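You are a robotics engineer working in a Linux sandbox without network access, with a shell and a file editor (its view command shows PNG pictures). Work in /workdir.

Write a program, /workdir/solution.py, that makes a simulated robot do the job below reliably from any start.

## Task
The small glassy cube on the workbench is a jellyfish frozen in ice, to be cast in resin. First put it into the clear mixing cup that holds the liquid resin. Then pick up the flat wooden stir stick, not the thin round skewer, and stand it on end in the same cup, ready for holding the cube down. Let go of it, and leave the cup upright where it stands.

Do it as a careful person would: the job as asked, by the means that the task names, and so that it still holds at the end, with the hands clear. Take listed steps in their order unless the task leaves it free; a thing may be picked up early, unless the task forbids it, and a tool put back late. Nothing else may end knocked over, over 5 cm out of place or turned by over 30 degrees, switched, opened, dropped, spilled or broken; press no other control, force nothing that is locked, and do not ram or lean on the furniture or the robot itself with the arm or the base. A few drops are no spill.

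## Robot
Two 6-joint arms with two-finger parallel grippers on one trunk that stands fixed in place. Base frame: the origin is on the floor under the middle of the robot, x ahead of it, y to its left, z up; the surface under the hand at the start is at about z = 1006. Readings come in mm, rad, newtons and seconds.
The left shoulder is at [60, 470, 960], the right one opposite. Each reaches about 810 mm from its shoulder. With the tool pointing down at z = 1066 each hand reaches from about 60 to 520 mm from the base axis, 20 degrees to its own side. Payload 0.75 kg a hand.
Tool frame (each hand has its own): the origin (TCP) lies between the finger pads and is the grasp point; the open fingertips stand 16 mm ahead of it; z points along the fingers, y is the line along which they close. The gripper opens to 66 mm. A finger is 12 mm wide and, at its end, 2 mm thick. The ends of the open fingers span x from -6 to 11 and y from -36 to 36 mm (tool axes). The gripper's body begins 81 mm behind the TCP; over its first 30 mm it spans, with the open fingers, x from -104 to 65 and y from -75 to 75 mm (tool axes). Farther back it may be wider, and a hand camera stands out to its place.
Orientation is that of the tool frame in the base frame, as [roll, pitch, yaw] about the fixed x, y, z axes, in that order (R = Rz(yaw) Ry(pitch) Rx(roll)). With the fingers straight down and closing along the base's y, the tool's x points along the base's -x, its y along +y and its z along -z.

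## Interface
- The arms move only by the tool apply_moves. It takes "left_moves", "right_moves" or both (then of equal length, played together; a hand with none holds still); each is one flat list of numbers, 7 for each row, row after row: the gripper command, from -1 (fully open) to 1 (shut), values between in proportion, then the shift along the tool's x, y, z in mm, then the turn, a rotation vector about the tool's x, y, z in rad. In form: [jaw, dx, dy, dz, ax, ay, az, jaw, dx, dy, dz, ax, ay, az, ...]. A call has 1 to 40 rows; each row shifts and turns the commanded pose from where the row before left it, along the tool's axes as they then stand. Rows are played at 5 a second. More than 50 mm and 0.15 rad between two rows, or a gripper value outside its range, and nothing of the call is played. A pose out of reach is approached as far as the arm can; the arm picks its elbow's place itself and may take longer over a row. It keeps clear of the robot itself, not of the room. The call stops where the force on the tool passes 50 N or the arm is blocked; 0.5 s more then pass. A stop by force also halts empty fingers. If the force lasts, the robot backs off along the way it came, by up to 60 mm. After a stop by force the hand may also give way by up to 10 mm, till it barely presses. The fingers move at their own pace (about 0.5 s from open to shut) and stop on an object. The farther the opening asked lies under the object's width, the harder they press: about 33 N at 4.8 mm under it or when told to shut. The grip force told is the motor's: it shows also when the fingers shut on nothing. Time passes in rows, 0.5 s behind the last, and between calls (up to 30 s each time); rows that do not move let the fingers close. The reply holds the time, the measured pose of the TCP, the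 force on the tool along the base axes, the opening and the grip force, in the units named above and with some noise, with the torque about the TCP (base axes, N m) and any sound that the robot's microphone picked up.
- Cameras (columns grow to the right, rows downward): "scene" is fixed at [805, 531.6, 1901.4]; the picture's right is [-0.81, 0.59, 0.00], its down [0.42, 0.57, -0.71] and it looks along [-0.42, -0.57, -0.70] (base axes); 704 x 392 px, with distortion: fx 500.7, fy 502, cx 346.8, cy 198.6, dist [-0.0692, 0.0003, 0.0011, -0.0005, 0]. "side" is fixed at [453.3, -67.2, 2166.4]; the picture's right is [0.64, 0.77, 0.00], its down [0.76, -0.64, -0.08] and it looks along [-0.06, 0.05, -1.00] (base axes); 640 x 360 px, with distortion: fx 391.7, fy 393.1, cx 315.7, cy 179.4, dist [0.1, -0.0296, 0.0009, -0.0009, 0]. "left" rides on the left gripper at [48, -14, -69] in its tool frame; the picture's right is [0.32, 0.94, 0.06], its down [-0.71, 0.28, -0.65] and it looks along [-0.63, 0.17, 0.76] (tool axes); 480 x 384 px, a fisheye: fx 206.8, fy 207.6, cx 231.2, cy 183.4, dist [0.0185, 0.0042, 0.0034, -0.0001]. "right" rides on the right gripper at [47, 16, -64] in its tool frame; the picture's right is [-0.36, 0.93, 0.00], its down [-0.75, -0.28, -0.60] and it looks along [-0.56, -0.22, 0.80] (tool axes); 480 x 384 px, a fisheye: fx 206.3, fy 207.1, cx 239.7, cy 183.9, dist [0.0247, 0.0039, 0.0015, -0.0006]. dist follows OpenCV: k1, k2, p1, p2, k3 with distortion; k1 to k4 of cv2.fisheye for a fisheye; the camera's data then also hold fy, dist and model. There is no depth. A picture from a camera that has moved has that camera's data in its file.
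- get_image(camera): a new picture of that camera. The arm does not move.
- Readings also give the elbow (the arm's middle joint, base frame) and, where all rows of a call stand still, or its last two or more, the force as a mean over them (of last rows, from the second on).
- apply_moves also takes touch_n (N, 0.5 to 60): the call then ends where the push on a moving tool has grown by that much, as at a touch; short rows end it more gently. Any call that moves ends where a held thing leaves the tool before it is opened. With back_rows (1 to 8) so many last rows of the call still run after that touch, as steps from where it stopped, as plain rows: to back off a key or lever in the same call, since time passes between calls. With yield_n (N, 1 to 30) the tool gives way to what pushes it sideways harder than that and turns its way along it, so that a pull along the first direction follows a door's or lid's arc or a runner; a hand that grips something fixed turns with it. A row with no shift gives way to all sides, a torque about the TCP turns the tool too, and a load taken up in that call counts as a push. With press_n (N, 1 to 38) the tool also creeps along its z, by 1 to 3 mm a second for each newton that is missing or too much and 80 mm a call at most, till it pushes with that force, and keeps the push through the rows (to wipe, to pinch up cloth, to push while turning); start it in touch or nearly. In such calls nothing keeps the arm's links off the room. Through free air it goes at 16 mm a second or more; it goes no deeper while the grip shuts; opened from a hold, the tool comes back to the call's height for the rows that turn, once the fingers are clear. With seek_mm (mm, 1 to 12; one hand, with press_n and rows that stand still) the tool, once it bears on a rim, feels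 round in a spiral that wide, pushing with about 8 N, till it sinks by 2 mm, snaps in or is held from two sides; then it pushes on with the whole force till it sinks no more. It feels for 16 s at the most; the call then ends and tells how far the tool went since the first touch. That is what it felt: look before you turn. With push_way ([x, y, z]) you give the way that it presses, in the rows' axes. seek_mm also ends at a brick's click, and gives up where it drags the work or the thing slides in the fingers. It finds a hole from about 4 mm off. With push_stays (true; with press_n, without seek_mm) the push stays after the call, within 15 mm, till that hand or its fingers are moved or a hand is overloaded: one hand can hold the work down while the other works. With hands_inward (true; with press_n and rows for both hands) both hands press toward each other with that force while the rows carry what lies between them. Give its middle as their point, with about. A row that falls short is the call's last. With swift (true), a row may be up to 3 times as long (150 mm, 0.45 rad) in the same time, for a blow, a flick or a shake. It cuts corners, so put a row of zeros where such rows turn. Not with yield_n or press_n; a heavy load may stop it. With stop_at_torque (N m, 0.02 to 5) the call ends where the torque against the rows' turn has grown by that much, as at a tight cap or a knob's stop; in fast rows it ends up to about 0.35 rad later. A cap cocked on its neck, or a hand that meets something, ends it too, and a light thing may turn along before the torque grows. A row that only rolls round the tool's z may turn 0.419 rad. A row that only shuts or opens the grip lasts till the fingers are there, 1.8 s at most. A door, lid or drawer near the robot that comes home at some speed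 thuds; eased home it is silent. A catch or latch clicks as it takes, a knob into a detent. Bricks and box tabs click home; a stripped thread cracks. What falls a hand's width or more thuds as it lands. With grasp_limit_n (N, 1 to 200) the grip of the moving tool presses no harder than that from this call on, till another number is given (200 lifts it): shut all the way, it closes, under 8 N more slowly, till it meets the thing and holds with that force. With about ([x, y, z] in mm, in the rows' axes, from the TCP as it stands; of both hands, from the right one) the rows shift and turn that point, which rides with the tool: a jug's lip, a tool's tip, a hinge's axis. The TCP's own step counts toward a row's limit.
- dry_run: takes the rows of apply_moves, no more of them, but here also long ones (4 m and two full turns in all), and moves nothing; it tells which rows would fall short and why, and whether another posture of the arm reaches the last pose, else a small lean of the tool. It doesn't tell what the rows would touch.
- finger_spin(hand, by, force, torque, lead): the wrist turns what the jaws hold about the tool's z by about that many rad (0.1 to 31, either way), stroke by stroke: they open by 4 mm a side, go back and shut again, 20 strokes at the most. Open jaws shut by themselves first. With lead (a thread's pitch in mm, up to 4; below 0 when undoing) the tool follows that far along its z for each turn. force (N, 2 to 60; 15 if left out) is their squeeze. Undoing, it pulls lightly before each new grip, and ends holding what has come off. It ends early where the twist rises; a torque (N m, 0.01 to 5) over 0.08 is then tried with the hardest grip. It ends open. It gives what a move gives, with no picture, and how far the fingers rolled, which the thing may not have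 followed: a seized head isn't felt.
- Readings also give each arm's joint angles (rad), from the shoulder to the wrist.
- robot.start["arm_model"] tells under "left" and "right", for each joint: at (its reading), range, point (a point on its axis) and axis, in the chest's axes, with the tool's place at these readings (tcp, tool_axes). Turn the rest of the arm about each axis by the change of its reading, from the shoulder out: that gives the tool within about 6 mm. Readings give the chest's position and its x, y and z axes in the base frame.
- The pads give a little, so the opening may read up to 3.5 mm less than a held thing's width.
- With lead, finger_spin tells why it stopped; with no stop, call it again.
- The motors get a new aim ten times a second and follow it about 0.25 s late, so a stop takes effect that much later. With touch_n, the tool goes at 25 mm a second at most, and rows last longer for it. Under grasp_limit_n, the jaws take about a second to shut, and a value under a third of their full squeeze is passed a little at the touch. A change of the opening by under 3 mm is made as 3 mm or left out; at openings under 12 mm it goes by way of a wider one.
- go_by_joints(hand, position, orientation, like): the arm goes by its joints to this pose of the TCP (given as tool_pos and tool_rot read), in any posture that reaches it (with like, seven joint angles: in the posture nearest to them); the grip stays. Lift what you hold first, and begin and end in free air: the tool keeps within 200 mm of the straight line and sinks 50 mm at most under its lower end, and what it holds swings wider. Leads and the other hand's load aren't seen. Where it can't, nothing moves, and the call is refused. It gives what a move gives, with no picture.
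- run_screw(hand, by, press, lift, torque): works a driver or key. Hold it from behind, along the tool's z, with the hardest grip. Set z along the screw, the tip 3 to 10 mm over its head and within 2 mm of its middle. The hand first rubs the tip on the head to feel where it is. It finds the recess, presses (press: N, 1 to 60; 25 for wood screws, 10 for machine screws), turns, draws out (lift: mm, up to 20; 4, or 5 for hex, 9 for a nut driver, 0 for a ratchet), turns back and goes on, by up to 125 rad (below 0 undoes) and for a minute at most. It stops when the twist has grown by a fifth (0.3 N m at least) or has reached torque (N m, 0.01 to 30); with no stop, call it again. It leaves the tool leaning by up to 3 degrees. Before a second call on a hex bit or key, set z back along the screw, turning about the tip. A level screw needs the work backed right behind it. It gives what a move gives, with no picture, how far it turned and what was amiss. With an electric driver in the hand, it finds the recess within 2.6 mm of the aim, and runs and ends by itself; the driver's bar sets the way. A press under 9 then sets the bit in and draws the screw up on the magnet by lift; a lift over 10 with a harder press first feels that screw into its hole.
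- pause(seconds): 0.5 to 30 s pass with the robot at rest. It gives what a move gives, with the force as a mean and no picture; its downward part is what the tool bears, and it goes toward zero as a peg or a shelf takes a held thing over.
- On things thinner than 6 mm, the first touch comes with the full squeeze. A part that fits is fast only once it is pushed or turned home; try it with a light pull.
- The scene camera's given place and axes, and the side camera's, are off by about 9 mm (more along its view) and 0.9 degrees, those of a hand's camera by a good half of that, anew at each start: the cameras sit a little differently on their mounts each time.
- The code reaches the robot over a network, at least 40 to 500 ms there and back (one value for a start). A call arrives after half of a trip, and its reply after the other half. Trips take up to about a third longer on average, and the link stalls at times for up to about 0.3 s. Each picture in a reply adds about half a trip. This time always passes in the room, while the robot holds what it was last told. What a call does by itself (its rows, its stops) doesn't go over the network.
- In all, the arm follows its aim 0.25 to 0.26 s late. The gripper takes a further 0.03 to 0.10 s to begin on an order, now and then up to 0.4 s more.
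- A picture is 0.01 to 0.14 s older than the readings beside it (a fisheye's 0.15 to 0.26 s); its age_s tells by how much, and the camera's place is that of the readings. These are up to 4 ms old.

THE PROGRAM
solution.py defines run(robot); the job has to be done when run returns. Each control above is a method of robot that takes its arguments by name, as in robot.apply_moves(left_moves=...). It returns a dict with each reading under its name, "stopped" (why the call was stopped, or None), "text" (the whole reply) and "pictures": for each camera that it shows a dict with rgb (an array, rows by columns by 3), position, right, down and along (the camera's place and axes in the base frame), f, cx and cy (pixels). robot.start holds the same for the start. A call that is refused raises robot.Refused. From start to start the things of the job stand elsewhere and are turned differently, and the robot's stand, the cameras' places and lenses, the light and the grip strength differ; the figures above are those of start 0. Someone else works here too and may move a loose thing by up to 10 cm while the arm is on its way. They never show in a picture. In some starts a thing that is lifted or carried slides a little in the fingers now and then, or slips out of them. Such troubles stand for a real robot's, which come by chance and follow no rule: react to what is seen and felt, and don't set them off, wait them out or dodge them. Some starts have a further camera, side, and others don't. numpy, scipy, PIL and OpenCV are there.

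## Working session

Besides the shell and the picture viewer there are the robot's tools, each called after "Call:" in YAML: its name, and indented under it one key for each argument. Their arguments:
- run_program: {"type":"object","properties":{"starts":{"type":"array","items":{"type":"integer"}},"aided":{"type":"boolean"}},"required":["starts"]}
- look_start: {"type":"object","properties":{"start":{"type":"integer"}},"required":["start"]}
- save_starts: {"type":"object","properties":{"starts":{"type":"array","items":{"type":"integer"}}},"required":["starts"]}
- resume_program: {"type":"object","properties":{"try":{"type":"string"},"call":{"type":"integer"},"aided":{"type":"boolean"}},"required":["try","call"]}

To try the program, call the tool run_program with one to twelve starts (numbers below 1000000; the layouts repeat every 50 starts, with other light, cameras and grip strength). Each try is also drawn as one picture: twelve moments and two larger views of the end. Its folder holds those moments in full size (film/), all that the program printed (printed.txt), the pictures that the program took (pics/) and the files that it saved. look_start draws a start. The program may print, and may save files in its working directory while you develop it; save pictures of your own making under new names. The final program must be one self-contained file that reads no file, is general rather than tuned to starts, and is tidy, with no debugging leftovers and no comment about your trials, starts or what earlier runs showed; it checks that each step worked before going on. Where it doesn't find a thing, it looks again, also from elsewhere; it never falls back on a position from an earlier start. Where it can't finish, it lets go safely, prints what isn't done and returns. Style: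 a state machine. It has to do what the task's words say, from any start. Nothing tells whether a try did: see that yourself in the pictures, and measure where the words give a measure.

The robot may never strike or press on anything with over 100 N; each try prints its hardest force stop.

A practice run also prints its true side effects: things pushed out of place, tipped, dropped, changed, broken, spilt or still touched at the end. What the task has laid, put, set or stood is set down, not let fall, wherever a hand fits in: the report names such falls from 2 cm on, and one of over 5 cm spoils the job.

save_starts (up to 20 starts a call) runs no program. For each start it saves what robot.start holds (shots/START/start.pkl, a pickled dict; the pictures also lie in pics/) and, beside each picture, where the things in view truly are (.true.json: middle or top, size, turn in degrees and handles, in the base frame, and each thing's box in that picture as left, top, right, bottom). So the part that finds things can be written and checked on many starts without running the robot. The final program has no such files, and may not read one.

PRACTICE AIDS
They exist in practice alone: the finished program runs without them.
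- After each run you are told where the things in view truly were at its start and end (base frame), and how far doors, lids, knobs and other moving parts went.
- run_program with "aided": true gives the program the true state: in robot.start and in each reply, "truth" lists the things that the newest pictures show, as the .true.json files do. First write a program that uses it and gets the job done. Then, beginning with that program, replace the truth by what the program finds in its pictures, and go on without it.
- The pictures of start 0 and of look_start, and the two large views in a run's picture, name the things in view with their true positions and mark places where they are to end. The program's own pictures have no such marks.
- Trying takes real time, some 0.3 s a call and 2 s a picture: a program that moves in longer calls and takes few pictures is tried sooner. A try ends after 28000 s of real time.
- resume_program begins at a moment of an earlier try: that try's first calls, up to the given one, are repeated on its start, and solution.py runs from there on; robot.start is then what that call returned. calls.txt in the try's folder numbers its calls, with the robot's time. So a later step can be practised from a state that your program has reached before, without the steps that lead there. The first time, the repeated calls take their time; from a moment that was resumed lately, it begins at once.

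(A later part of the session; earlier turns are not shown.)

```bash
cd /workdir && tail -5 train2.log && cat src/d_plan.py
```

```text
1800 226 IoU [64.3 62.1 68.4 58.8 62.9 65.4 58.7 27.7] sq [ 39.4  23.4  88.1  66.6  50.  108.2  51.5  43.3]
2400 295 IoU [71.  65.  68.  60.2 65.9 66.1 57.5 26.9] sq [ 28.5  26.8  76.5  56.1  44.4 106.1  48.3  43.6]
3000 356 IoU [65.4 63.8 71.  61.3 67.3 64.  57.2 27.5] sq [ 31.6  29.7  80.4  76.9  39.6 118.1  50.2  37.3]
3600 425 IoU [69.7 64.8 68.8 60.8 64.9 64.8 60.5 29.3] sq [ 31.1  24.5 103.1  85.6  49.  110.   48.5  41.8]
4200 489 IoU [66.6 64.8 71.3 63.8 64.1 65.4 60.8 27.7] sq [ 38.1  25.5  95.   77.4  44.9 102.5  42.7  41.1]
# ---------------------------------------------------------------- planning

Grasp = namedtuple("Grasp", "cost pose opening")
Delivery = namedtuple("Delivery", "cost poses")

FLOATING_HEIGHT = 0.63   # of the floating cube's middle, as a share of the cup's height
CUP_WALL = 2.0
CUP_FLOOR = 3.0
CUBE_RELEASE = 7.0       # how much the fingers open inside the cup


class Planner:
    """Chooses grasps, ways into the cup and ways between them for the estimated scene."""

    def __init__(self, scene, arms):
        self.scene, self.arms = scene, arms
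        self.random = np.random.default_rng(0)

    def ceiling(self):
        """A height above the things that stand in the working area."""
        return self.scene.bench + 1.08 * self.scene.size("cup")[2]

    def thing_points(self, name, pose):
        half = self.scene.size(name) / 2 - (2.0 if name == "cube" else 0.0)   # its edges are round
        return transform(pose, box_points(-half, half, 22))

    def gap_to_vessel(self, name, points, hollow=False):
        width, _, height = self.scene.size(name)
        offset = points - self.scene.pose(name)[:3, 3]
        radius, z = np.hypot(offset[:, 0], offset[:, 1]), offset[:, 2] + height / 2
        foot, rim = np.array([TAPER[name] * width / 2, 0]), np.array([width / 2, height])
        wall = distance_to_segment(np.c_[radius, z], foot, rim)
        inside = radius < np.interp(z, [0, height], [foot[0], rim[0]])
        return np.where(inside, wall - CUP_WALL if hollow else z - height, wall).min()

    def gap(self, points, target=None, into_cup=False):
        """The least distance from the points to anything on the bench but the target."""
        gaps = [self.gap_to_vessel("cup", points, into_cup), self.scene.clutter.distance(points).min()]
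        if self.scene.found("tin"):
            gaps.append(self.gap_to_vessel("tin", points))
        for name in ("cube", "stick"):
            if name != target and self.scene.place[name] == "bench" and self.scene.found(name):
                local = np.abs(transform(np.linalg.inv(self.scene.pose(name)), points))
                beyond = np.maximum(local - self.scene.size(name) / 2, 0)
                gaps.append(np.linalg.norm(beyond, axis=1).min())
        return min(gaps)

    def within_reach(self, arm, pose, pivot=np.zeros(3), margin=0.7):
        """The pose, swung outward about a point of the tool until the arm reaches it."""
        centre = transform(pose, pivot)
        axis = unit(np.cross(pose[:3, 2], (centre - arm.shoulder) * [1, 1, 0]))
        for angle in np.arange(0, 1.2, 0.05):
            axes = turn(angle * axis) @ pose[:3, :3]
            swung = frame(centre - axes @ pivot, axes)
            if arm.joints_for(swung, margin) is not None:
                return swung
        return None

    def raised(self, arm, pose, points, height):
        """A reachable pose over the given one, with all these points of the tool above height."""
        inward = unit((arm.shoulder - pose[:3, 3]) * [1, 1, 0])
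        for back in (0, 40, 80, 130, 200):
            goal = shifted(pose, back * inward)
            for _ in range(4):
                missing = height - transform(goal, points)[:, 2].min()
                goal = self.within_reach(arm, shifted(goal, max(missing, 0) * UP))
                if goal is None or np.linalg.norm(turn_between(pose, goal)) > 0.5 + back / 300:
                    break
                if missing < 1:
                    return goal
        raise StepFailed(f"the {arm.name} hand cannot get above the things")

    def route(self, arm, goal, points):
        """Commanded poses that take the hand and its load to goal, above everything."""
        first, last = arm.inverse(arm.aim)[0], arm.joints_for(goal, 0)
        if last is None:
            raise StepFailed(f"a pose is out of the {arm.name} arm's reach")
        others = [transform(a.pose, np.array([0, 0, -100.0])) for a in self.arms.values() if a is not arm]

        def room(joints):
            world = transform(arm.forward(joints), points)
            return np.array([world[:, 2].min() - self.ceiling(),
                             world[:, 0].min() - arm.shoulder[0],
                             distance_to_segment(world, arm.shoulder, arm.elbow(joints)).min() - 60,
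                             *(np.linalg.norm(world - hand, axis=1).min() - 150 for hand in others)])

        ways = [np.array([first, last])]
        for spread in np.linspace(0.1, 1.0, 200):
            detour = spread * self.random.normal([0, -0.4, 0, 0, 0, 0], [0.2, 0.3, 0.4, 0.8, 0.6, 0.8])
            shares = (0.5,) if len(ways) % 2 else (0.15, 0.85)
            vias = [np.clip(first + share * (last - first) + detour,
                            arm.low + [0, 0, 0.5, 0.15, 0.25, 0.15], arm.high - 0.15) for share in shares]
            ways.append(np.array([first, *vias, last]))
        at_first, at_last = room(first), room(last)
        for way in sorted(ways, key=lambda w: np.linalg.norm(np.diff(w, axis=0), axis=1).sum()):
            marks = np.r_[0, np.cumsum(np.linalg.norm(np.diff(way, axis=0), axis=1))]
            along = np.linspace(0, marks[-1], 41)
            path = np.transpose([np.interp(along, marks, column) for column in way.T])
            if all((room(joints) > np.minimum(np.minimum(at_first + 20 * gone, 40),
                                              at_last + 20 * (marks[-1] - gone)) - 4).all()
                   for joints, gone in zip(path, along)):
                return self.paced(arm, path)
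        raise StepFailed(f"no free way for the {arm.name} arm")

    @staticmethod
    def paced(arm, path):
        """Poses along a path of joints, a row apart."""
        poses = [arm.forward(joints) for joints in path]
        effort = [max(np.linalg.norm((b - a)[:3, 3]) / 34, np.linalg.norm(turn_between(a, b)) / 0.12,
                      np.abs(change).max() / 0.15, 1e-6)
                  for a, b, change in zip(poses, poses[1:], np.diff(path, axis=0))]
        marks = np.r_[0, np.cumsum(effort)]
        along = marks[-1] * eased(int(marks[-1]) + 1)
        return [arm.forward(joints) for joints in np.transpose([np.interp(along, marks, c) for c in path.T])]

    def lookout(self, arm, target, offset=np.zeros(3)):
        """A pose high on the arm's own side, clear of the work, from which its camera sees target."""
        for inward in (0, 40, 80):
            position = arm.shoulder + [220 - inward, -arm.side * (120 - inward), 0] + offset
            position[2] = np.clip(self.scene.bench + 330 - arm.shoulder[2], 180, 340) + arm.shoulder[2]
            sight = target - position
            tilt = np.clip(np.arctan2(np.hypot(*sight[:2]), -sight[2]) - 0.1, 0.3, 1.1)
            pose = self.within_reach(arm, frame(position, tool_axes(np.clip(heading_of(sight), -1.7, 1.7), tilt)))
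            if pose is not None:
                return pose
        raise StepFailed(f"the {arm.name} hand has no place to look from")

    def view_of_cup(self, arm, entry, points):
        """A pose near the entry from which the camera sees the rim past the fingers and their load."""
        rim = self.scene.pose("cup")[:3, 3] + self.scene.size("cup")[2] / 2 * UP
        camera_on_top = entry[2, 0] > 0
        ahead = level(heading_of(np.cross(entry[:3, 1], UP)) + np.pi * camera_on_top)
        clear_sight = -0.05 if camera_on_top else 0.25   # from the tool's z toward the fingers
        options = []
        for back, dip, rise in itertools.product(range(0, 330, 15), np.arange(0, 1.0, 0.12), (25, 55)):
            pose = frame(entry[:3, 3] - back * ahead, turn(dip * np.cross(UP, ahead)) @ entry[:3, :3])
            pose = shifted(pose, (self.ceiling() + rise - transform(pose, points)[:, 2].min()) * UP)
            sight = transform(np.linalg.inv(pose), rim) - arm.bracket[:3, 3]
            off_axis = abs(np.arctan2(-sight[0], sight[2]) - clear_sight)
            if arm.joints_for(pose) is not None:
                options.append((1500 * max(off_axis - 0.15, 0) + back + 300 * dip + rise, pose))
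        return min(options, key=lambda option: option[0])[1] if options else entry

    def cube_grasps(self, pose):
        """Across two faces, the fingertips a little above the middle."""
        size = self.scene.size("cube")
        for quarter, tilt in itertools.product(range(4), np.arange(-0.2, 1.0, 0.08)):
            heading = heading_of(pose[:, 0]) + quarter * np.pi / 2
            axes = tool_axes(heading, tilt)
            pinch = pose[:3, 3] + 0.1 * size[2] * UP + 4 * level(heading)
            yield Grasp(12 * abs(tilt - 0.4), frame(pinch - axes @ FINGERTIP, axes), FULL_OPENING)

    def stick_grasps(self, pose):
        """Across the edges near an end, the fingertips on the bench, the hand leaning out over that end."""
        length, width, _ = self.scene.size("stick")
        for end, inset, tilt, cant in itertools.product((0, 1), (14, 19, 24, 29, 34),
                                                        np.arange(0.2, 0.7, 0.08), (0, -0.03, 0.03)):
            heading = heading_of(pose[:, 0]) + end * np.pi
            axes = turn(cant * level(heading)) @ tool_axes(heading, tilt)
            pinch = pose[:3, 3] - (length / 2 - inset) * level(heading)
            pinch[2] = self.scene.bench
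            yield Grasp(25 * abs(tilt - 0.52) + 0.5 * abs(inset - 22) + 800 * abs(cant),
                        frame(pinch - axes @ FINGERTIP_EDGE, axes), width + 16)

    def grasps(self, arm, name, pose, margin=1.0):
        """The grasps that this arm can make of a thing lying at pose, the best first."""
        options = []
        for grasp in self.cube_grasps(pose) if name == "cube" else self.stick_grasps(pose):
            joints = arm.joints_for(grasp.pose, margin)
            if joints is None or arm.joints_for(shifted(grasp.pose, 30 * UP), 0) is None:
                continue
            hand = arm.hand_points(grasp.opening)
            points = transform(grasp.pose, hand)
            gap = min(self.gap(np.vstack([points, points + 30 * UP]), name),
                      points[hand[:, 2] < -30, 2].min() - self.scene.bench - 8)
            if gap > -4:
                crowding = 2.0 * max(10 - gap, 0) + 6.0 * max(3 - gap, 0)
                options.append(grasp._replace(cost=grasp.cost + crowding + 3 * abs(joints[5]) + abs(joints[3])))
        return sorted(options, key=lambda grasp: grasp.cost)

    def cube_delivery(self, arm, held, margin):
        """Entry and release poses that bring the cube as far down to the resin as the hand fits."""
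        cup, height = self.scene.pose("cup")[:3, 3], self.scene.size("cup")[2]
        floating = cup + (FLOATING_HEIGHT - 0.5) * height * UP
        points = np.vstack([arm.hand_points(self.scene.size("cube")[0] + CUBE_RELEASE),
                            self.thing_points("cube", held)])
        upright = held[:3, np.argmax(np.abs(held[2, :3]))]
        level_tilt = np.arctan(upright[0] / upright[2])
        options = sorted((drop + 9 * abs(tilt - level_tilt) + 5 * abs(swing) + 0.2 * abs(ahead), drop, tilt, swing, ahead)
                         for drop in range(12, 49, 3) for tilt in np.arange(0.05, 1.25, 0.07)
                         for swing in (0, -0.4, 0.4) for ahead in (-4, 0, 4, 8, 12))
        for cost, drop, tilt, swing, ahead in options:
            heading = heading_of(cup - arm.shoulder) + swing
            axes = tool_axes(heading, tilt)
            release = frame(floating + drop * UP + ahead * level(heading) - axes @ held[:3, 3], axes)
            if arm.joints_for(release, margin) is None:
                continue
            world = transform(release, points)
            if self.gap(world, "cube", into_cup=True) < 3 + margin:
                continue
            rise = self.scene.bench + height + 16 - world[:, 2].min()
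            entry = self.within_reach(arm, shifted(release, rise * UP), held[:3, 3], margin)
            if entry is not None and np.linalg.norm(turn_between(entry, release)) < 0.45:
                return Delivery(cost, [entry, release])
        return None

    def stick_delivery(self, arm, held, margin):
        """Poses that take the stick's free end down the cup's near wall, as upright as the reach allows."""
        cup = self.scene.pose("cup")[:3, 3]
        width, _, height = self.scene.size("cup")
        down = held[:3, 0] * np.sign(held[:3, 0] @ (held[:3, 3] - FINGERTIP))
        foot = held[:3, 3] + self.scene.size("stick")[0] / 2 * down
        across = unit(np.cross(down, np.cross([0, 1, 0], down)))
        in_tool = np.transpose([np.cross(across, down), across, down])
        rim = width / 2 - CUP_WALL
        # The foot's depth under the rim, and how far inside the rim the stick passes.
        stations = [(-24, 38), (13, 34), (17, 7), (45, 7), (85, 7), (height - CUP_FLOOR, 7)]
        options = []
        for swing in np.arange(-1.2, 1.21, 0.1):
            heading = heading_of(cup - arm.shoulder) + swing
            poses, leans, postures = [], [], []
            for depth, inset in stations:
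                for lean in np.arange(0.1, 0.62, 0.03):
                    axes = tool_axes(heading, lean) @ turn(np.pi * UP) @ in_tool.T
                    ahead = inset - rim + max(depth, 0) * np.tan(lean)
                    pose = frame(cup + ahead * level(heading) + (height / 2 - depth) * UP - axes @ foot, axes)
                    joints = arm.joints_for(pose, margin)
                    if joints is not None and ahead < TAPER["cup"] * rim - 14:
                        poses.append(pose), leans.append(lean), postures.append(joints)
                        break
            if len(poses) < len(stations) or np.abs(np.diff(postures, axis=0)).max() > 0.6:
                continue
            gap = self.gap(transform(poses[-1], arm.hand_points(45)), "stick")
            bend = min(joints[4] for joints in postures)
            if gap > 4:
                travel = np.abs(postures[0] - arm.inverse(arm.aim)[0]).sum()
                options.append(Delivery(60 * np.mean(leans[1:]) + 3 * abs(swing) + 40 * max(0.5 - bend, 0)
                                        + 1.5 * max(18 - gap, 0) + 1.5 * travel, poses))
        return min(options, key=lambda option: option.cost, default=None)

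    def delivery(self, arm, name, held, margin=1.0):
        """How this arm gets a thing into the cup; held is the thing's pose in the tool frame."""
        return (self.cube_delivery if name == "cube" else self.stick_delivery)(arm, held, margin)

    def direct_grasp(self, arm, name, pose):
        """The arm's best grasp from which it also gets the thing into the cup, or None."""
        options = []
        for grasp in self.grasps(arm, name, pose)[:3]:
            delivery = self.delivery(arm, name, np.linalg.inv(grasp.pose) @ pose)
            if delivery is not None:
                options.append(grasp._replace(cost=grasp.cost + delivery.cost))
        return min(options, key=lambda grasp: grasp.cost, default=None)

    def choose_grasp(self, name):
        """The arm and the grasp for a thing; failing a direct one, any that lets it be passed on."""
        pose = self.scene.pose(name)
        options = [(arm, self.direct_grasp(arm, name, pose)) for arm in self.arms.values()]
        options = [option for option in options if option[1] is not None]
        for margin in (1.0, 0.2):
            options = options or [(arm, grasp) for arm in self.arms.values()
                                  for grasp in self.grasps(arm, name, pose, margin)[:1]]
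        if not options:
            raise StepFailed(f"no hand can grasp the {name}")
        return min(options, key=lambda option: option[1].cost)

    def stick_sweep(self):
        """An arm, and two poses between which its shut fingertips swing an end of the stick into reach."""
        pose, (length, width, _) = self.scene.pose("stick"), self.scene.size("stick")
        options = []
        for arm, end, angle in itertools.product(self.arms.values(), (-1, 1), (0.3, 0.45)):
            along = end * level(heading_of(pose[:, 0]))
            sense = np.sign(np.cross(UP, along) @ (arm.shoulder - pose[:3, 3]))
            pull = sense * np.cross(UP, along)
            after = self.grasps(arm, "stick", frame(pose[:3, 3], turn(sense * angle * UP) @ pose[:3, :3]), 2.0)
            hand = arm.hand_points(0)
            for inset, lean, roll in itertools.product((16, 26), (0, 0.2, 0.4), (-2.1, -1.1, 1.1, 2.1)):
                spot = pose[:3, 3] + (length / 2 - inset) * along - (width / 2 + 12) * pull
                axes = turn(lean * np.cross(UP, along)) @ tool_axes(heading_of(-pull), 0.2) @ turn(roll * UP)
                first = self.within_reach(arm, frame(spot - axes @ FINGERTIP, axes), FINGERTIP, 1.5)
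                if first is None:
                    continue
                first = shifted(first, (self.scene.bench - transform(first, hand)[:, 2].min()) * UP)
                last = shifted(first, (10 + (length / 2 - inset) * np.tan(angle)) * pull)
                gap = min(self.gap(transform(first, hand), "stick"), self.gap(transform(last, hand), "stick"),
                          transform(first, hand[hand[:, 2] < -30])[:, 2].min() - self.scene.bench)
                if gap > 0:
                    cost = (after[0].cost if after else 100) + 30 * angle + 3 * max(14 - gap, 0)
                    options.append((cost - 0.2 * inset - 20 * abs(first[2, 2]) + abs(roll), arm, first, last))
        if not options:
            raise StepFailed("no hand reaches the stick")
        return min(options, key=lambda option: option[0])[1:]

    def relay_pose(self, arm, name, held):
        """A hand pose that lays the thing on a bare spot from which the other arm can deliver it."""
        other = next(a for a in self.arms.values() if a is not arm)
        middle = (arm.shoulder + other.shoulder) / 2
        facing = heading_of(np.cross(np.linalg.inv(held)[:3, 1], UP))   # of the hand, in the thing's frame
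        options = []
        for x, y, swing in itertools.product(range(200, 560, 25), range(-250, 251, 25), (0, 0.35, 0.7)):
            spot = np.array([middle[0] + x, middle[1] + y, self.scene.bench + self.scene.size(name)[2] / 2])
            pose = frame(spot, turn((heading_of(spot - arm.shoulder) - arm.side * swing - facing) * UP))
            hand = pose @ np.linalg.inv(held)
            half = self.scene.size(name) * [0.5, 0.5, 0] + [25, 25, 0]
            if arm.joints_for(hand) is None or not self.scene.clutter.bare(transform(pose, box_points(-half, half, 15))):
                continue
            gap = self.gap(np.vstack([transform(hand, arm.hand_points(FULL_OPENING)),
                                      self.thing_points(name, pose)]), name)
            if gap > 15:
                farthest = max(np.linalg.norm(spot - a.shoulder) for a in self.arms.values())
                options.append((farthest + 3 * max(50 - gap, 0), pose, hand))
        for _, pose, hand in sorted(options, key=lambda option: option[0])[:25]:
            if self.direct_grasp(other, name, pose) is not None:
                return hand
        return None
```

```bash
cd /workdir && cat src/t_truth.py src/t_collect.py lib.py recs.py relabel.py
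```

```text
TAPER={'cup':.8,'tin':1.}
NAMES={'cube':'jellyfish ice cube','cup':'mixing cup','stick':'stir stick','tin':'stick tin'}
class TruthClutter:
    def __init__(s,sc): s.sc=sc
    def distance(s,P):
        d=np.full(len(P),200.)
        for t in s.sc.others.values():
            l=np.abs((P-t['centre'])@t['R'])-t['half']
            if t['name']=='tongs': l[:,1]+=14
            d=np.minimum(d,np.linalg.norm(np.maximum(l,0),axis=1))
        return d
    def bare(s,P): return P[:,0].min()>s.sc.xmin
class TruthScene:
    def __init__(s,things):
        s.T={};s.others={};s.clutter=TruthClutter(s);s.place={'cube':'bench','stick':'bench'};s.take(things)
        s.bench=s.T['mixing cup']['foot_top_z'][0];s.xmin=min(s.pose(n)[0,3] for n in NAMES if s.found(n))-50
    def take(s,things):
        for t in things or []:
            if t['name'] in NAMES.values(): s.T[t['name']]=t
            elif 'size' in t: s.others[t['name'],round(t['centre'][0]/30),round(t['centre'][1]/30)]=dict(t,R=turn(np.radians(t['yaw'])*UP),half=np.array(t['size'])/2)
    def found(s,n): return NAMES[n] in s.T
    def size(s,n):
        z=np.array(s.T[NAMES[n]]['size'])
        if n=='cup': z[:2]=z[:2].mean()
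        return z
    def pose(s,n):
        t=s.T[NAMES[n]];return frame(t['centre'],turn(np.radians(t['yaw'])*UP))
import pickle,os,time
LOG=[]
class Rec:
    def __init__(s,robot): s.r=robot;s.start=robot.start;s.Refused=robot.Refused;s.last=robot.start;s.truth=robot.start.get('truth')
    def __getattr__(s,n):
        def f(**k):
            r=getattr(s.r,n)(**k);s.truth=r.get('truth')
            if 't' in r: s.last=r
            if n=='get_image':
                c=k['camera'];p=dict(r['pictures'][c]);p['jpg']=cv2.imencode('.jpg',p.pop('rgb'),[cv2.IMWRITE_JPEG_QUALITY,98,cv2.IMWRITE_JPEG_SAMPLING_FACTOR,cv2.IMWRITE_JPEG_SAMPLING_FACTOR_444])[1]
                LOG.append(dict(cam=c,tag=s.tag,pic=p,truth=s.truth,read={k:v for k,v in s.last.items() if k not in('pictures','truth','text','arm_model')}))
            extra=[l for l in r['text'].split('\n') if not l.startswith(('left_','right_','t:','chest','taken','stops so')) and 'joints allow' not in l]
            if extra: print('  >',extra)
            return r
        return f
class Collect:
    def __init__(s,robot):
        s.robot=Rec(robot);s.arms={n:Arm(s.robot,n) for n in('left','right')};s.scene=TruthScene(robot.start['truth']);s.P=Planner(s.scene,s.arms)
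        s.rng=np.random.default_rng();s.shuffle={n:s.rng.random()<p for n,p in(('cube',.3),('stick',.5))}
    def look(s,tag,*cams):
        s.robot.tag=tag;r=s.robot.pause(seconds=.5)
        for a in s.arms.values(): a.take(r)
        for c in cams:
            if c=='fixed': c=s.rng.choice(['scene','side'])
            if c in s.robot.start['pictures']: s.scene.take(s.robot.get_image(camera=str(c))['truth'])
    def pts(s,arm,name=None):
        p=arm.hand_points(66)
        return p if name is None else np.vstack([p,s.P.thing_points(name,s.held)])
    def go(s,arm,pose,name=None): arm.play(s.P.route(arm,pose,s.pts(arm,name)))
    def park(s,arm):
        t=s.scene.pose('cup')[:3,3]+s.rng.normal(0,40,3)+[-40,arm.side*60,0];s.go(arm,s.P.lookout(arm,t))
    def views(s,arm,name,n):
        t=s.scene.pose(name)[:3,3]
        for i in range(200):
            if n==0: break
            ax=tool_axes(heading_of(t-arm.shoulder)+s.rng.normal(0,.5),s.rng.uniform(0,1))@turn(s.rng.normal(0,.5)*UP)
            pose=frame(t+s.rng.normal(0,25,3)-ax@(arm.camera+s.rng.uniform(220,420)*unit(np.array([-.2,0,1]))),ax)
            if arm.joints_for(pose) is None or transform(pose,s.pts(arm))[:,2].min()<s.P.ceiling()+(90 if s.scene.place['stick']=='cup' else 25): continue
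            try: s.go(arm,pose)
            except StepFailed: continue
            s.look('view',arm.name);n-=1
    def measure(s,arm,name):
        c=transform(np.linalg.inv(arm.pose),s.scene.pose(name)[:3,3])
        if name=='stick':
            d=unit(c-[5,0,15]);y=unit(np.cross(d,np.cross([0,1,0],d)));s.held=frame(c,np.array([d,y,np.cross(d,y)]).T);print('   stick pitch',np.degrees(np.arcsin(d[2])).round(1),'yaw',np.degrees(d[1]).round(1),'len',np.linalg.norm(c-[5,0,15]).round(),arm.opening)
        else: s.held[:3,3]=c;print('   cube',c.round(1),arm.opening)
        if arm.opening<10: raise StepFailed('lost')
    def do(s,name):
        sc,P=s.scene,s.P
        try: arm,g=P.choose_grasp(name)
        except StepFailed:
            arm,f,l=P.stick_sweep();s.arm=arm;s.views(arm,name,2);arm,f,l=P.stick_sweep();arm.jaw=.8
            s.go(arm,P.raised(arm,f,s.pts(arm),P.ceiling()+15));s.look('high',arm.name);print('sweep',sc.T['stir stick'])
            h=P.within_reach(arm,shifted(f,30*UP),FINGERTIP_EDGE);arm.line(h);arm.settle(h,2,8);s.look('low',arm.name)
            arm.touch_down(f);s.look('sweep',arm.name);arm.nudge((l-f)[:3,3],5);s.look('sweep',arm.name);print((arm.pose-l)[:3,3],s.robot.last[arm.name+'_wrist_force'])
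            arm.nudge(40*UP+.2*(f-l)[:3,3]);arm.line(P.raised(arm,arm.pose,s.pts(arm),P.ceiling()+25));raise StepFailed('swept')
        s.arm=arm;s.views(arm,name,2);other='left' if arm.name=='right' else 'right'
        for i in range(3):
            arm.jaw=1-2*g.opening/66;s.go(arm,P.raised(arm,g.pose,s.pts(arm),P.ceiling()+15));s.look('high',arm.name,'fixed')
            g0=g;a,g=P.choose_grasp(name)
            if a is not arm: raise StepFailed('other arm')
            if np.abs(g.pose-g0.pose).max()>20: print('moved');continue
            up=np.array([0,0,42 if name=='cube' else 30])
            arm.line(P.within_reach(arm,shifted(g.pose,up+[0,0,45]+s.rng.normal(0,4,3)),margin=0));s.look('mid',arm.name)
            arm.line(shifted(g.pose,up));arm.settle(shifted(g.pose,up),1.5,8);s.look('low',arm.name)
            g0=g;a,g=P.choose_grasp(name)
            if np.abs(g.pose-g0.pose).max()<5: break
            print('moved');arm.line(P.raised(arm,arm.pose,s.pts(arm),P.ceiling()+15))
        print(name,arm.name,'tilt',np.degrees(np.arccos(-g.pose[2,2])).round())
        if name=='cube': arm.settle(g.pose,2,4)
        else: arm.touch_down(g.pose)
        s.look('at',arm.name);print('  at',(arm.pose-g.pose)[:3,3].round(1),s.robot.last[arm.name+'_wrist_force'])
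        pose0=sc.pose(name);t0=s.robot.last['t'];arm.shut();s.look('shut',arm.name);print('  shut',s.robot.last['t']-t0,np.degrees(turn_between(pose0,sc.pose(name))[2]),s.robot.last[arm.name+'_wrist_force']);s.held=np.linalg.inv(g.pose)@sc.pose(name)
        if arm.opening<10: raise StepFailed('missed')
        sc.place[name]=arm.name
        if name=='stick' and sc.found('tin'):
            v=(sc.pose('tin')-g.pose)[:3,3];u=unit((pose0-g.pose)[:3,3]*[1,1,0]);side=np.cross(u,v)[2]
            if abs(side)<75:
                R=turn(-np.sign(side)*.12*UP);tip=transform(g.pose,FINGERTIP);M=frame(tip-R@tip,R);arm.straight(shifted(M@arm.aim,6*UP),3);g=g._replace(pose=M@g.pose)
        arm.line(shifted(g.pose,50*UP),12);s.look('held',arm.name);s.measure(arm,name)
        arm.line(P.raised(arm,arm.pose,s.pts(arm,name),P.ceiling()+25));s.look('held',arm.name,'fixed');s.measure(arm,name)
        if s.shuffle.pop(name,False):
            for i in range(300):
                R=turn(s.rng.uniform(-1,1)*UP);h=frame(g.pose[:3,3]+s.rng.uniform([-60,-170,0],[100,170,0]),R@g.pose[:3,:3]);tp=h@np.linalg.inv(g.pose)@pose0
                W=P.thing_points(name,tp)
                if arm.joints_for(h,2) is None or W[:,0].min()<sc.xmin or P.gap(np.vstack([W,transform(h,s.pts(arm))]),name)<14 or np.linalg.norm((h-g.pose)[:3,3])<50: continue
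                s.go(arm,P.raised(arm,h,s.pts(arm,name),P.ceiling()+20),name);arm.line(shifted(h,30*UP));arm.settle(shifted(h,12*UP),5,4);s.look('held',arm.name);arm.open_to(66 if name=='cube' else 45);raise StepFailed('shuffled')
        d=P.delivery(arm,name,s.held) or P.delivery(arm,name,s.held,0.1)
        if d is None:
            h=P.relay_pose(arm,name,s.held);print('relay')
            if h is None: raise StepFailed('no relay')
            s.go(arm,P.raised(arm,h,s.pts(arm,name),P.ceiling()+20),name);arm.line(shifted(h,20*UP));arm.close_in(shifted(h,-3*UP),5);arm.open_to(66);raise StepFailed('relayed')
        way=P.route(arm,P.view_of_cup(arm,d.poses[0],s.pts(arm,name)),s.pts(arm,name));k=int(len(way)*s.rng.uniform(.3,.8))
        arm.play(way[:k]);s.look('way',arm.name,*[other,'fixed'][:2*(name=='stick')]);arm.play(way[k:]);s.look('cupview',arm.name,'fixed',other);s.measure(arm,name)
        for i in range(2):
            d=P.delivery(arm,name,s.held,.6) or P.delivery(arm,name,s.held,0) or d
            if i==0: s.go(arm,d.poses[0],name)
            arm.settle(d.poses[0],2,8)
            if i==0: s.look('entry',arm.name,other,'fixed');s.measure(arm,name)
        for i,p in enumerate(d.poses[1:]):
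            arm.close_in(p,8)
            if i in(0,2,4):
                s.look('in',*{0:[arm.name],2:['fixed',other],4:[arm.name,'fixed']}[i]);T=sc.T;print('   in',T[NAMES[name]]['tilt'],T[NAMES[name]]['foot_top_z'][0]-sc.bench,(sc.pose('cube')-sc.pose('cup'))[:3,3],T[NAMES['cube']]['tilt'])
        arm.open_to(arm.opening+8 if name=='cube' else 45);sc.place[name]='cup'
        if name=='cube': arm.line(d.poses[0],10)
        else:
            s.look('open',arm.name);arm.nudge(-45*arm.pose[:3,2]+30*UP,10)
        s.look('out',arm.name)
        arm.line(P.raised(arm,arm.pose,s.pts(arm),P.ceiling()+25));arm.jaw=-1
        if name=='stick': arm.nudge(-80*unit(arm.pose[:3,2]*[1,1,0])+20*UP,25);s.look('out',arm.name);s.park(arm)
        s.views(arm,'cup',2);s.park(arm);s.look('survey','left','right','scene','side')
    def run(s):
        for a in s.arms.values(): s.park(a)
        s.look('survey','left','right','scene','side')
        cup0=s.scene.pose('cup');tin0=s.scene.pose('tin') if s.scene.found('tin') else None
        s.views(s.arms['left'],'cup',1);s.park(s.arms['left'])
        for name in('cube','stick'):
            for i in range(4):
                try: s.arm=None;s.do(name);break
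                except StepFailed as e:
                    print('FAILED',name,e);s.scene.place[name]='bench';a=s.arm
                    if a is None: s.views(s.arms['right'],name,3);break
                    a.open_to(66);a.line(s.P.raised(a,a.pose,s.pts(a),s.P.ceiling()+25));s.look('fail',a.name);s.park(a);s.look('survey',a.name,'scene','side');print(s.scene.T[NAMES[name]])
                    if np.linalg.norm((s.scene.pose(name)-s.scene.pose('cup'))[:2,3])<40: s.scene.place[name]='cup';break
        T=s.scene.T;st=T['stir stick']
        print('END stick lean',np.degrees(np.arccos(min(1,(np.diff(st['foot_top_z'])[0]-2)/st['size'][0]))).round(),'foot',st['foot_top_z'][0]-s.scene.bench,'cube',(s.scene.pose('cube')-s.scene.pose('cup'))[:3,3],'tin moved',s.scene.found('tin') and tin0 is not None and (s.scene.pose('tin')-tin0)[:2,3],'cup moved',(s.scene.pose('cup')-cup0)[:2,3])
def run(robot):
    import sys,traceback
    out=sys.stdout;sys.stdout=open('out.txt','w')
    try: Collect(robot).run()
    except Exception: print(traceback.format_exc())
    finally: pickle.dump(LOG,open('log.pkl','wb'));sys.stdout.close();sys.stdout=out
import glob as _g
for _f in ['a_base','b_arm','c0_shapes','c1_view','c2_scene']: exec(open(f'/workdir/src/{_f}.py').read())
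import pickle,json,glob,os,sys,time
cv2.setNumThreads(1);np.set_printoptions(precision=2,suppress=True,linewidth=170)
def campose(p):
    u,_,v=np.linalg.svd(np.array([p['right'],p['down'],p['along']],float).T);return frame(p['position'],u@v)
def reading(r,a): return frame(r[a+'_tool_pos'],Rotation.from_euler('xyz',r[a+'_tool_rot']).as_matrix())
def motion(x): return frame(x[:3],turn(x[3:]))
inv=np.linalg.inv
def sample(im,U): return cv2.remap(im,np.float32(U[...,0]),np.float32(U[...,1]),cv2.INTER_LINEAR,borderMode=cv2.BORDER_REPLICATE)
def draw(im,U,col,f=1): cv2.polylines(im,[np.int32(np.clip((U+.5)*f-.5,-2000,4000)*16)],True,col,1,cv2.LINE_AA,4)
"""Round-0 records: one per picture, with poses from truth, boxes and readings."""
from lib import *
NAMES={'cube':'jellyfish ice cube','cup':'mixing cup','stick':'stir stick','tin':'stick tin'}
LAY=pickle.load(open('layouts.pkl','rb'));FIX=pickle.load(open('fixedcams.pkl','rb'));MNT=pickle.load(open('mounts.pkl','rb'))
def enc(rgb): return cv2.imencode('.jpg',rgb,[cv2.IMWRITE_JPEG_QUALITY,98,cv2.IMWRITE_JPEG_SAMPLING_FACTOR,cv2.IMWRITE_JPEG_SAMPLING_FACTOR_444])[1]
def shot_log(s):
    st=pickle.load(open(f'shots/{s}/start.pkl','rb'));T=json.load(open(f'shots/{s}/pics/000_scene.true.json'))['things'];L=[]
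    for c in('scene','side','left','right'):
        if c in st['pictures']:
            p=dict(st['pictures'][c]);p['jpg']=enc(p.pop('rgb'));L.append(dict(cam=c,tag='start',pic=p,truth=T,read={k:v for k,v in st.items() if k not in('pictures','text','arm_model')}))
    return L
def records(src,s,L):
    cur=[dict(t) for t in LAY.get(s%50,[])];out=[];held={};place=dict(cube='bench',stick='bench',cup='bench',tin='bench')
    for i,l in enumerate(L):
        fresh=set()
        for t in l['truth']:
            if 'size' not in t: continue
            c=[(np.linalg.norm(np.subtract(u['centre'],t['centre'])),j) for j,u in enumerate(cur) if u['name']==t['name']]
            if c and(min(c)[0]<70 or t['name'] not in('sanding block','spare mixing cup')): cur[min(c)[1]]=t
            else: cur.append(t)
            fresh.add(t['name'])
        T={t['name']:t for t in cur};r=l['read'];bench=np.mean([t['foot_top_z'][0] for t in cur if t['name'] in('mixing cup','sanding block')]+[T['mixing cup']['centre'][2]-T['mixing cup']['size'][2]/2])
        hands={a:dict(pose=reading(r,a),elbow=np.array(r[a+'_elbow']),shoulder=np.array([60,470*k,0])+r['chest position'],opening=r[a+'_gripper_width'],force=r[a+'_finger_force']) for a,k in(('left',1),('right',-1))}
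        things={}
        for n,N in NAMES.items():
            if N not in T: continue
            t=T[N];c=np.array(t['centre']);size=np.array(t['size']);pose=frame(c,turn(np.radians(t['yaw'])*UP))
            if n!='stick': size[:2]=size[:2].mean()
            hold=[a for a,h in hands.items() if h['force']>3 and h['opening']>10 and(h['opening']>32)==(n=='cube') and (place[n]==a or np.linalg.norm(c-h['pose'][:3,3])<130)] if n in('cube','stick') else []
            if hold: place[n]=hold[0]
            elif n in('cube','stick') and np.hypot(*(c-T['mixing cup']['centre'])[:2])<45 and t['foot_top_z'][1]>bench+55: place[n]='cup'
            elif abs(t['foot_top_z'][0]-bench)<3 and t['foot_top_z'][1]-t['foot_top_z'][0]<size[2]+3 and t['tilt']%180<3: place[n]='bench'
            else: place[n]='odd'
            things[n]=dict(pose=pose,size=size,place=place[n],known=place[n]=='bench',fresh=N in fresh,truth=t)
            if hold and out:
                H=hands[hold[0]]['pose'];c=transform(inv(H),c)
                if n=='stick':
                    d=unit((c-[7,0,15])*[1,0,1]);held[n]=frame(c*[1,0,1],np.array([d,[0,1,0],np.cross(d,[0,1,0])]).T) if N in fresh else held[n]
                elif out[-1]['things'][n]['place']!=place[n]:
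                    z=unit(H[2,:3]*[1,0,1]);held[n]=frame(transform(inv(out[-1]['hands'][hold[0]]['pose']),out[-1]['things'][n]['pose'][:3,3])*[1,0,1],np.array([np.cross([0,1,0],z),[0,1,0],z]).T)
                things[n].update(pose=H@held[n],known=True,band=(.06,10) if l['cam'] in hands else(.002,12))
        c=l['cam'];P=campose(l['pic'])
        if c in hands: mount=MNT.get((s,c));pose=P@motion(np.zeros(6) if mount is None else mount);band=(.06,10);own=mount is not None
        else: x=FIX.get((s,c),np.zeros(6));pose=frame(P[:3,3]+x[:3],turn(x[3:])@P[:3,:3]);band=(0,0) if(s,c) in FIX else(.03,0);own=False
        out.append(dict(src=src,start=s,i=i,cam=c,tag=l['tag'],pic=l['pic'],read=r,pose=pose,band=band,own=own,bench=bench,things=things,hands=hands,clutter=[t for t in cur if t['name'] not in NAMES.values()]))
    return out
def sources():
    R=[d[:-8] for d in sorted(glob.glob('runs/*/log.pkl')) if d[5:8]>='009' and d[5:8] not in('014','015')];ran={int(d.split('start')[1]) for d in R}
    return R+[f'shots/{s}' for s in sorted(map(int,os.listdir('shots'))) if s not in ran]
def load(src):
    if src.startswith('shots'): s=int(src[6:]);return records(src,s,shot_log(s))
    s=int(src.split('start')[1]);return records(src,s,(shot_log(s) if os.path.exists(f'shots/{s}') else [])+pickle.load(open(src+'/log.pkl','rb')))
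def picture(r): return dict(r['pic'],rgb=cv2.imdecode(r['pic']['jpg'],1))
"""python relabel.py NET [pack] [src...]: refit cameras/hands to the net's masks, with the truth as prior."""
from label import *
import net
from types import SimpleNamespace as NS
from multiprocessing import Pool
RAW=int(os.environ.get('RAW',1))
class Known(Scene):
    def fix(s,g,v,sd): s.filter.drift(g,sd,0);s.filter[g]=v
    def measure(s,f,groups,target,sd):
        v,J=s.filter.linearise(f,groups);s.filter=s.filter.updated(Measurement(target-v+J@s.filter.mean,J,np.diag(np.ones(len(v))*sd**2)))
    def raw(s,view,name,R=2.5):
        o=next(s.outlines(view,name));N=outward_normals(o.pixels);t=np.arange(-R-1.25,R+1.3,.25);U=o.pixels[:,None]+t[:,None]*N[:,None];pr=sample(view.lab,U)
        d=np.linalg.norm(pr[:,8:]-pr[:,:-8],axis=2);d=(d+np.roll(d,1,0)+np.roll(d,-1,0))/3;k=d.argmax(1);e=t[4:-4][k]
        ok=(k>0)&(k<d.shape[1]-1)&(d.max(1)>.06)&(d.max(1)>1.8*d.min(1))&(view.read('clear',U).min(1)>.9)
        if name!='tin': ok&=view.read('tin',U).max(1)<.4
        if name in('stick','tin'): ok&=view.read('cup',U).max(1)<.4
        if name!='cube': ok&=view.read('cube',U).max(1)<.4
        return o,N,e,ok
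    def raw_update(s,view,names):
        prior=s.filter
        for R in(2.5,2,1.5):
            rows=[]
            for n in names:
                o,N,e,ok=s.raw(view,n,R)
                if ok.sum()<8 or cv2.contourArea(np.float32(o.pixels))/cv2.arcLength(np.float32(o.pixels),True)<2: continue
                J=np.einsum('ni,nij->nj',N,o.slopes)[ok];var=(.4**2+({'cube':.4,'cup':1.}.get(n,.25)*o.pixels_per_mm[ok])**2)*(1+(2.5*e[ok]/R)**2)*max(ok.sum()/30,1)
                rows.append((e[ok]+J@s.filter.mean,J,np.diag(var)+.03))
            if not rows: break
            s.filter=prior.updated(Measurement(np.concatenate([r[0] for r in rows]),np.vstack([r[1] for r in rows]),linalg.block_diag(*[r[2] for r in rows])))
def make_view(r,P):
    p=picture(r);v=View(r['cam'],p,dict(zip(CH,cv2.split(net.predict(P,p['rgb'])))));x=np.log(cv2.GaussianBlur(p['rgb'].astype('f4'),(0,0),.7)/level_of(p['rgb'])+1.)*2
    v.lab=cv2.transform(x,np.float32([[.33,.34,.33],[1.3,0,-1.3],[.6,-1.2,.6]]));return v
def refit(src,P):
    R=load(src);arms={}
    for r in R:
        if r['cam'] in r['hands'] and r['cam'] not in arms: h=r['hands'][r['cam']];arms[r['cam']]=NS(reading=R[0]['hands'][r['cam']]['pose'],opening=h['opening'],bracket=inv(h['pose'])@campose(r['pic']))
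    S=Known(arms,{r['cam'] for r in R});st=R[0]['start'];S.fix('bench',R[-1]['bench'],.25);S.fix('scale',0,0);last={}
    for n,t in R[-1]['things'].items():
        size=t['size'].copy()
        if n=='stick': size[2]=USUAL_SIZE[n][2]*size[0]/205
        S.fix(n+' size',np.log(size/USUAL_SIZE[n]),np.minimum(.25/size,.02))
    for r in R:
        c=r['cam']
        if(st,c) in MNT: S.fix(c+' camera',MNT[st,c],0)
        if(st,c) in FIX: M=inv(campose(r['pic']))@r['pose'];S.fix(c+' camera',np.r_[M[:3,3],turn_between(np.eye(4),M)],[1,1,2,.001,.001,.001])
    def guess(v):
        C=v.pose
        if v.camera in arms: B=arms[v.camera].bracket;H=C@inv(B);e=S.filter[v.camera];C=frame(H[:3,3]+e[:3],turn(e[3:])@H[:3,:3])@B
        return C@motion(S.filter[v.camera+' camera'])
    for _,G in itertools.groupby(R,lambda r:r['read']['t']):
        G=list(G);V=[make_view(r,P) for r in G]
        for a,h in G[0]['hands'].items(): arms[a].reading,arms[a].opening=h['pose'],h['opening']
        S.follow_hands();names=[]
        for n in('tin','stick','cube','cup'):
            if n not in G[-1]['things']: continue
            t=G[-1]['things'][n];T=t['truth'];key=(t['place'],*T['centre'],T['yaw']);c=np.array(T['centre']);fresh=any(g['things'][n]['fresh'] for g in G if n in g['things'])
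            if t['place']=='bench':
                if last.get(n)!=key: S.put(n,'bench',frame(c*[1,1,0],t['pose'][:3,:3]),[.3,.3,0,0,0,.006])
            elif t['place'] in arms:
                if last[n][0]!=t['place']: S.put(n,t['place'],inv(arms[t['place']].reading)@t['pose'],[5,1.,5,.04,.1,.04])
                S.filter.drift(n,[.7,.1,.7,.004,.02,.004] if n=='cube' else [4,.3,4,.004,.05,.004])
                if fresh: S.measure(lambda:S.pose(n)[:3,3],[n,t['place']],c,.4)
                if n=='stick':
                    S.measure(lambda:transform(inv(S.held(n)),np.array([7.5,0,15]))[1:],[n],np.zeros(2),1.5)
                    if fresh: S.measure(lambda:np.ptp(transform(S.pose(n),SHAPES[n]*S.size(n))[:,2:],axis=0),[n,t['place']],np.diff(T['foot_top_z']),2.5)
            elif n=='stick' and t['place']=='cup':
                lean=np.arccos(min((np.diff(T['foot_top_z'])[0]-2.5)/t['size'][0],1));best=[];L=t['size'][0]
                if last[n][0]!='cup' or abs(np.subtract(last[n][1:],key[1:])).max()>2:
                    W=V+[make_view(r,P) for r in R[G[-1]['i']+1:] if abs(np.subtract(r['things'][n]['truth']['centre'],c)).max()<3]
                    for q in(0,2):
                        A=turn((np.radians(T['yaw'])+q*np.pi/2)*UP)@turn([0,lean-np.pi/2,0]);X=c+np.linspace(.2,.48,8)[:,None]*L*A[:,0]
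                        best.append((sum(sample(cv2.dilate(v.masks[n],np.ones((5,5))),v.lens.project(transform(inv(guess(v)),X))[None]/2).mean() for v in W),q,A))
                    b=max(best,key=lambda b:b[0]);G[0]['note']=([round(float(b[0]),1) for b in best],np.degrees(lean).round(),T['tilt'])
                    S.put(n,'cup',frame(c-(S.bench+S.size(n)[2]/2)*UP,b[2]),[.5,.5,.5,.05,.05,.05]);sl=S.filter.slots[n][3:];S.filter.covariance[np.ix_(sl,sl)]+=.3**2*np.outer(b[2][:,0],b[2][:,0])
                S.filter.drift(n,[.3,.3,.3,.006,.006,.02])
            else: last[n]=key;continue
            last[n]=key;names.append(n)
        order=sorted(zip(G,V),key=lambda x:x[0]['cam'] in arms)
        for r,v in order:
            r['fit']={}
            if r['cam'] in arms and not r['own'] and r['hands'][r['cam']]['force']<3: S.filter=S.align(v,'fingers',S.filter).filter
            todo=sorted(names,key=lambda n:-v.compare(n,S.silhouette(v,n))[0]*{'tin':1.,'stick':.9,'cube':.95,'cup':.8}[n])
            for n in todo+todo:
                if r['fit'].get(n,(0,0,0,0))[3] or v.compare(n,S.silhouette(v,n))[0]<.08: continue
                f=S.align(v,n,S.filter);ok=f.overlap>(.45 if S.place[n]=='bench' else .3) and f.filter.strain<40;r['fit'][n]=(f.share,f.overlap,f.filter.strain,ok)
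                if ok: S.filter=f.filter
            if RAW: S.raw_update(v,[n for n,f in r['fit'].items() if f[3] and n!='cup'])
        for r,v in order:
            r['pose']=S.camera(v);f=v.lens.focal[0];r['things']={n:dict(t) for n,t in G[-1]['things'].items()};r['resid']={}
            for a in arms: r['hands'][a]=dict(r['hands'][a],pose=S.hand(a),error=S.filter[a],cov=S.filter.covariance[np.ix_(*[S.filter.slots[a]]*2)])
            sd=np.sqrt(np.trace(r['hands'][r['cam']]['cov'][3:,3:])/3) if r['cam'] in arms else 0;r['band']=(0,0) if sd<.011 else(2*sd,3)
            for n in names:
                o=next(S.outlines(v,n));w=v.read('clear',o.pixels[None])[0]+1e-3;J=np.einsum('ni,nij->nj',outward_normals(o.pixels),o.slopes);px=np.sqrt(np.average((J@S.filter.covariance*J).sum(1),weights=w))
                r['things'][n].update(pose=S.pose(n),size=S.size(n),known=True,band=(0,0) if px<1.3 else(2*px/f,0),px=px,match=v.compare(n,o.pixels))
                if px<1.3:
                    o,N,e,ok=S.raw(v,n,3);X=transform(inv(r['pose'])@S.pose(n),SHAPES[n]*S.size(n));loc=v.lens.outline(X)@SHAPES[n]
                    if len(loc)==len(e): r['resid'][n]=np.c_[loc,np.where(ok,e,np.nan),v.edges(n,o.pixels,N,4)[0],o.pixels_per_mm].astype('f4')
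    return R
def job(src):
    R=refit(src,P);name=src.replace('/','_')
    pickle.dump([dict(r,pic={k:v for k,v in r['pic'].items() if k!='jpg'}) for r in R],open(f'fits/{name}.pkl','wb'))
    if 'pack' in sys.argv: pickle.dump([pack(r) for r in R],open(f'data/{name}.pkl','wb'))
def fitted(src):
    R=pickle.load(open(f"fits/{src.replace('/','_')}.pkl",'rb'))
    for r,q in zip(R,load(src)): r['pic']=q['pic']
    return R
if __name__=='__main__':
    P=pickle.load(open(sys.argv[1],'rb'));os.makedirs('fits',exist_ok=True)
    with Pool(2) as p: p.map(job,[a for a in sys.argv[2:] if '/' in a] or sources(),1)
```

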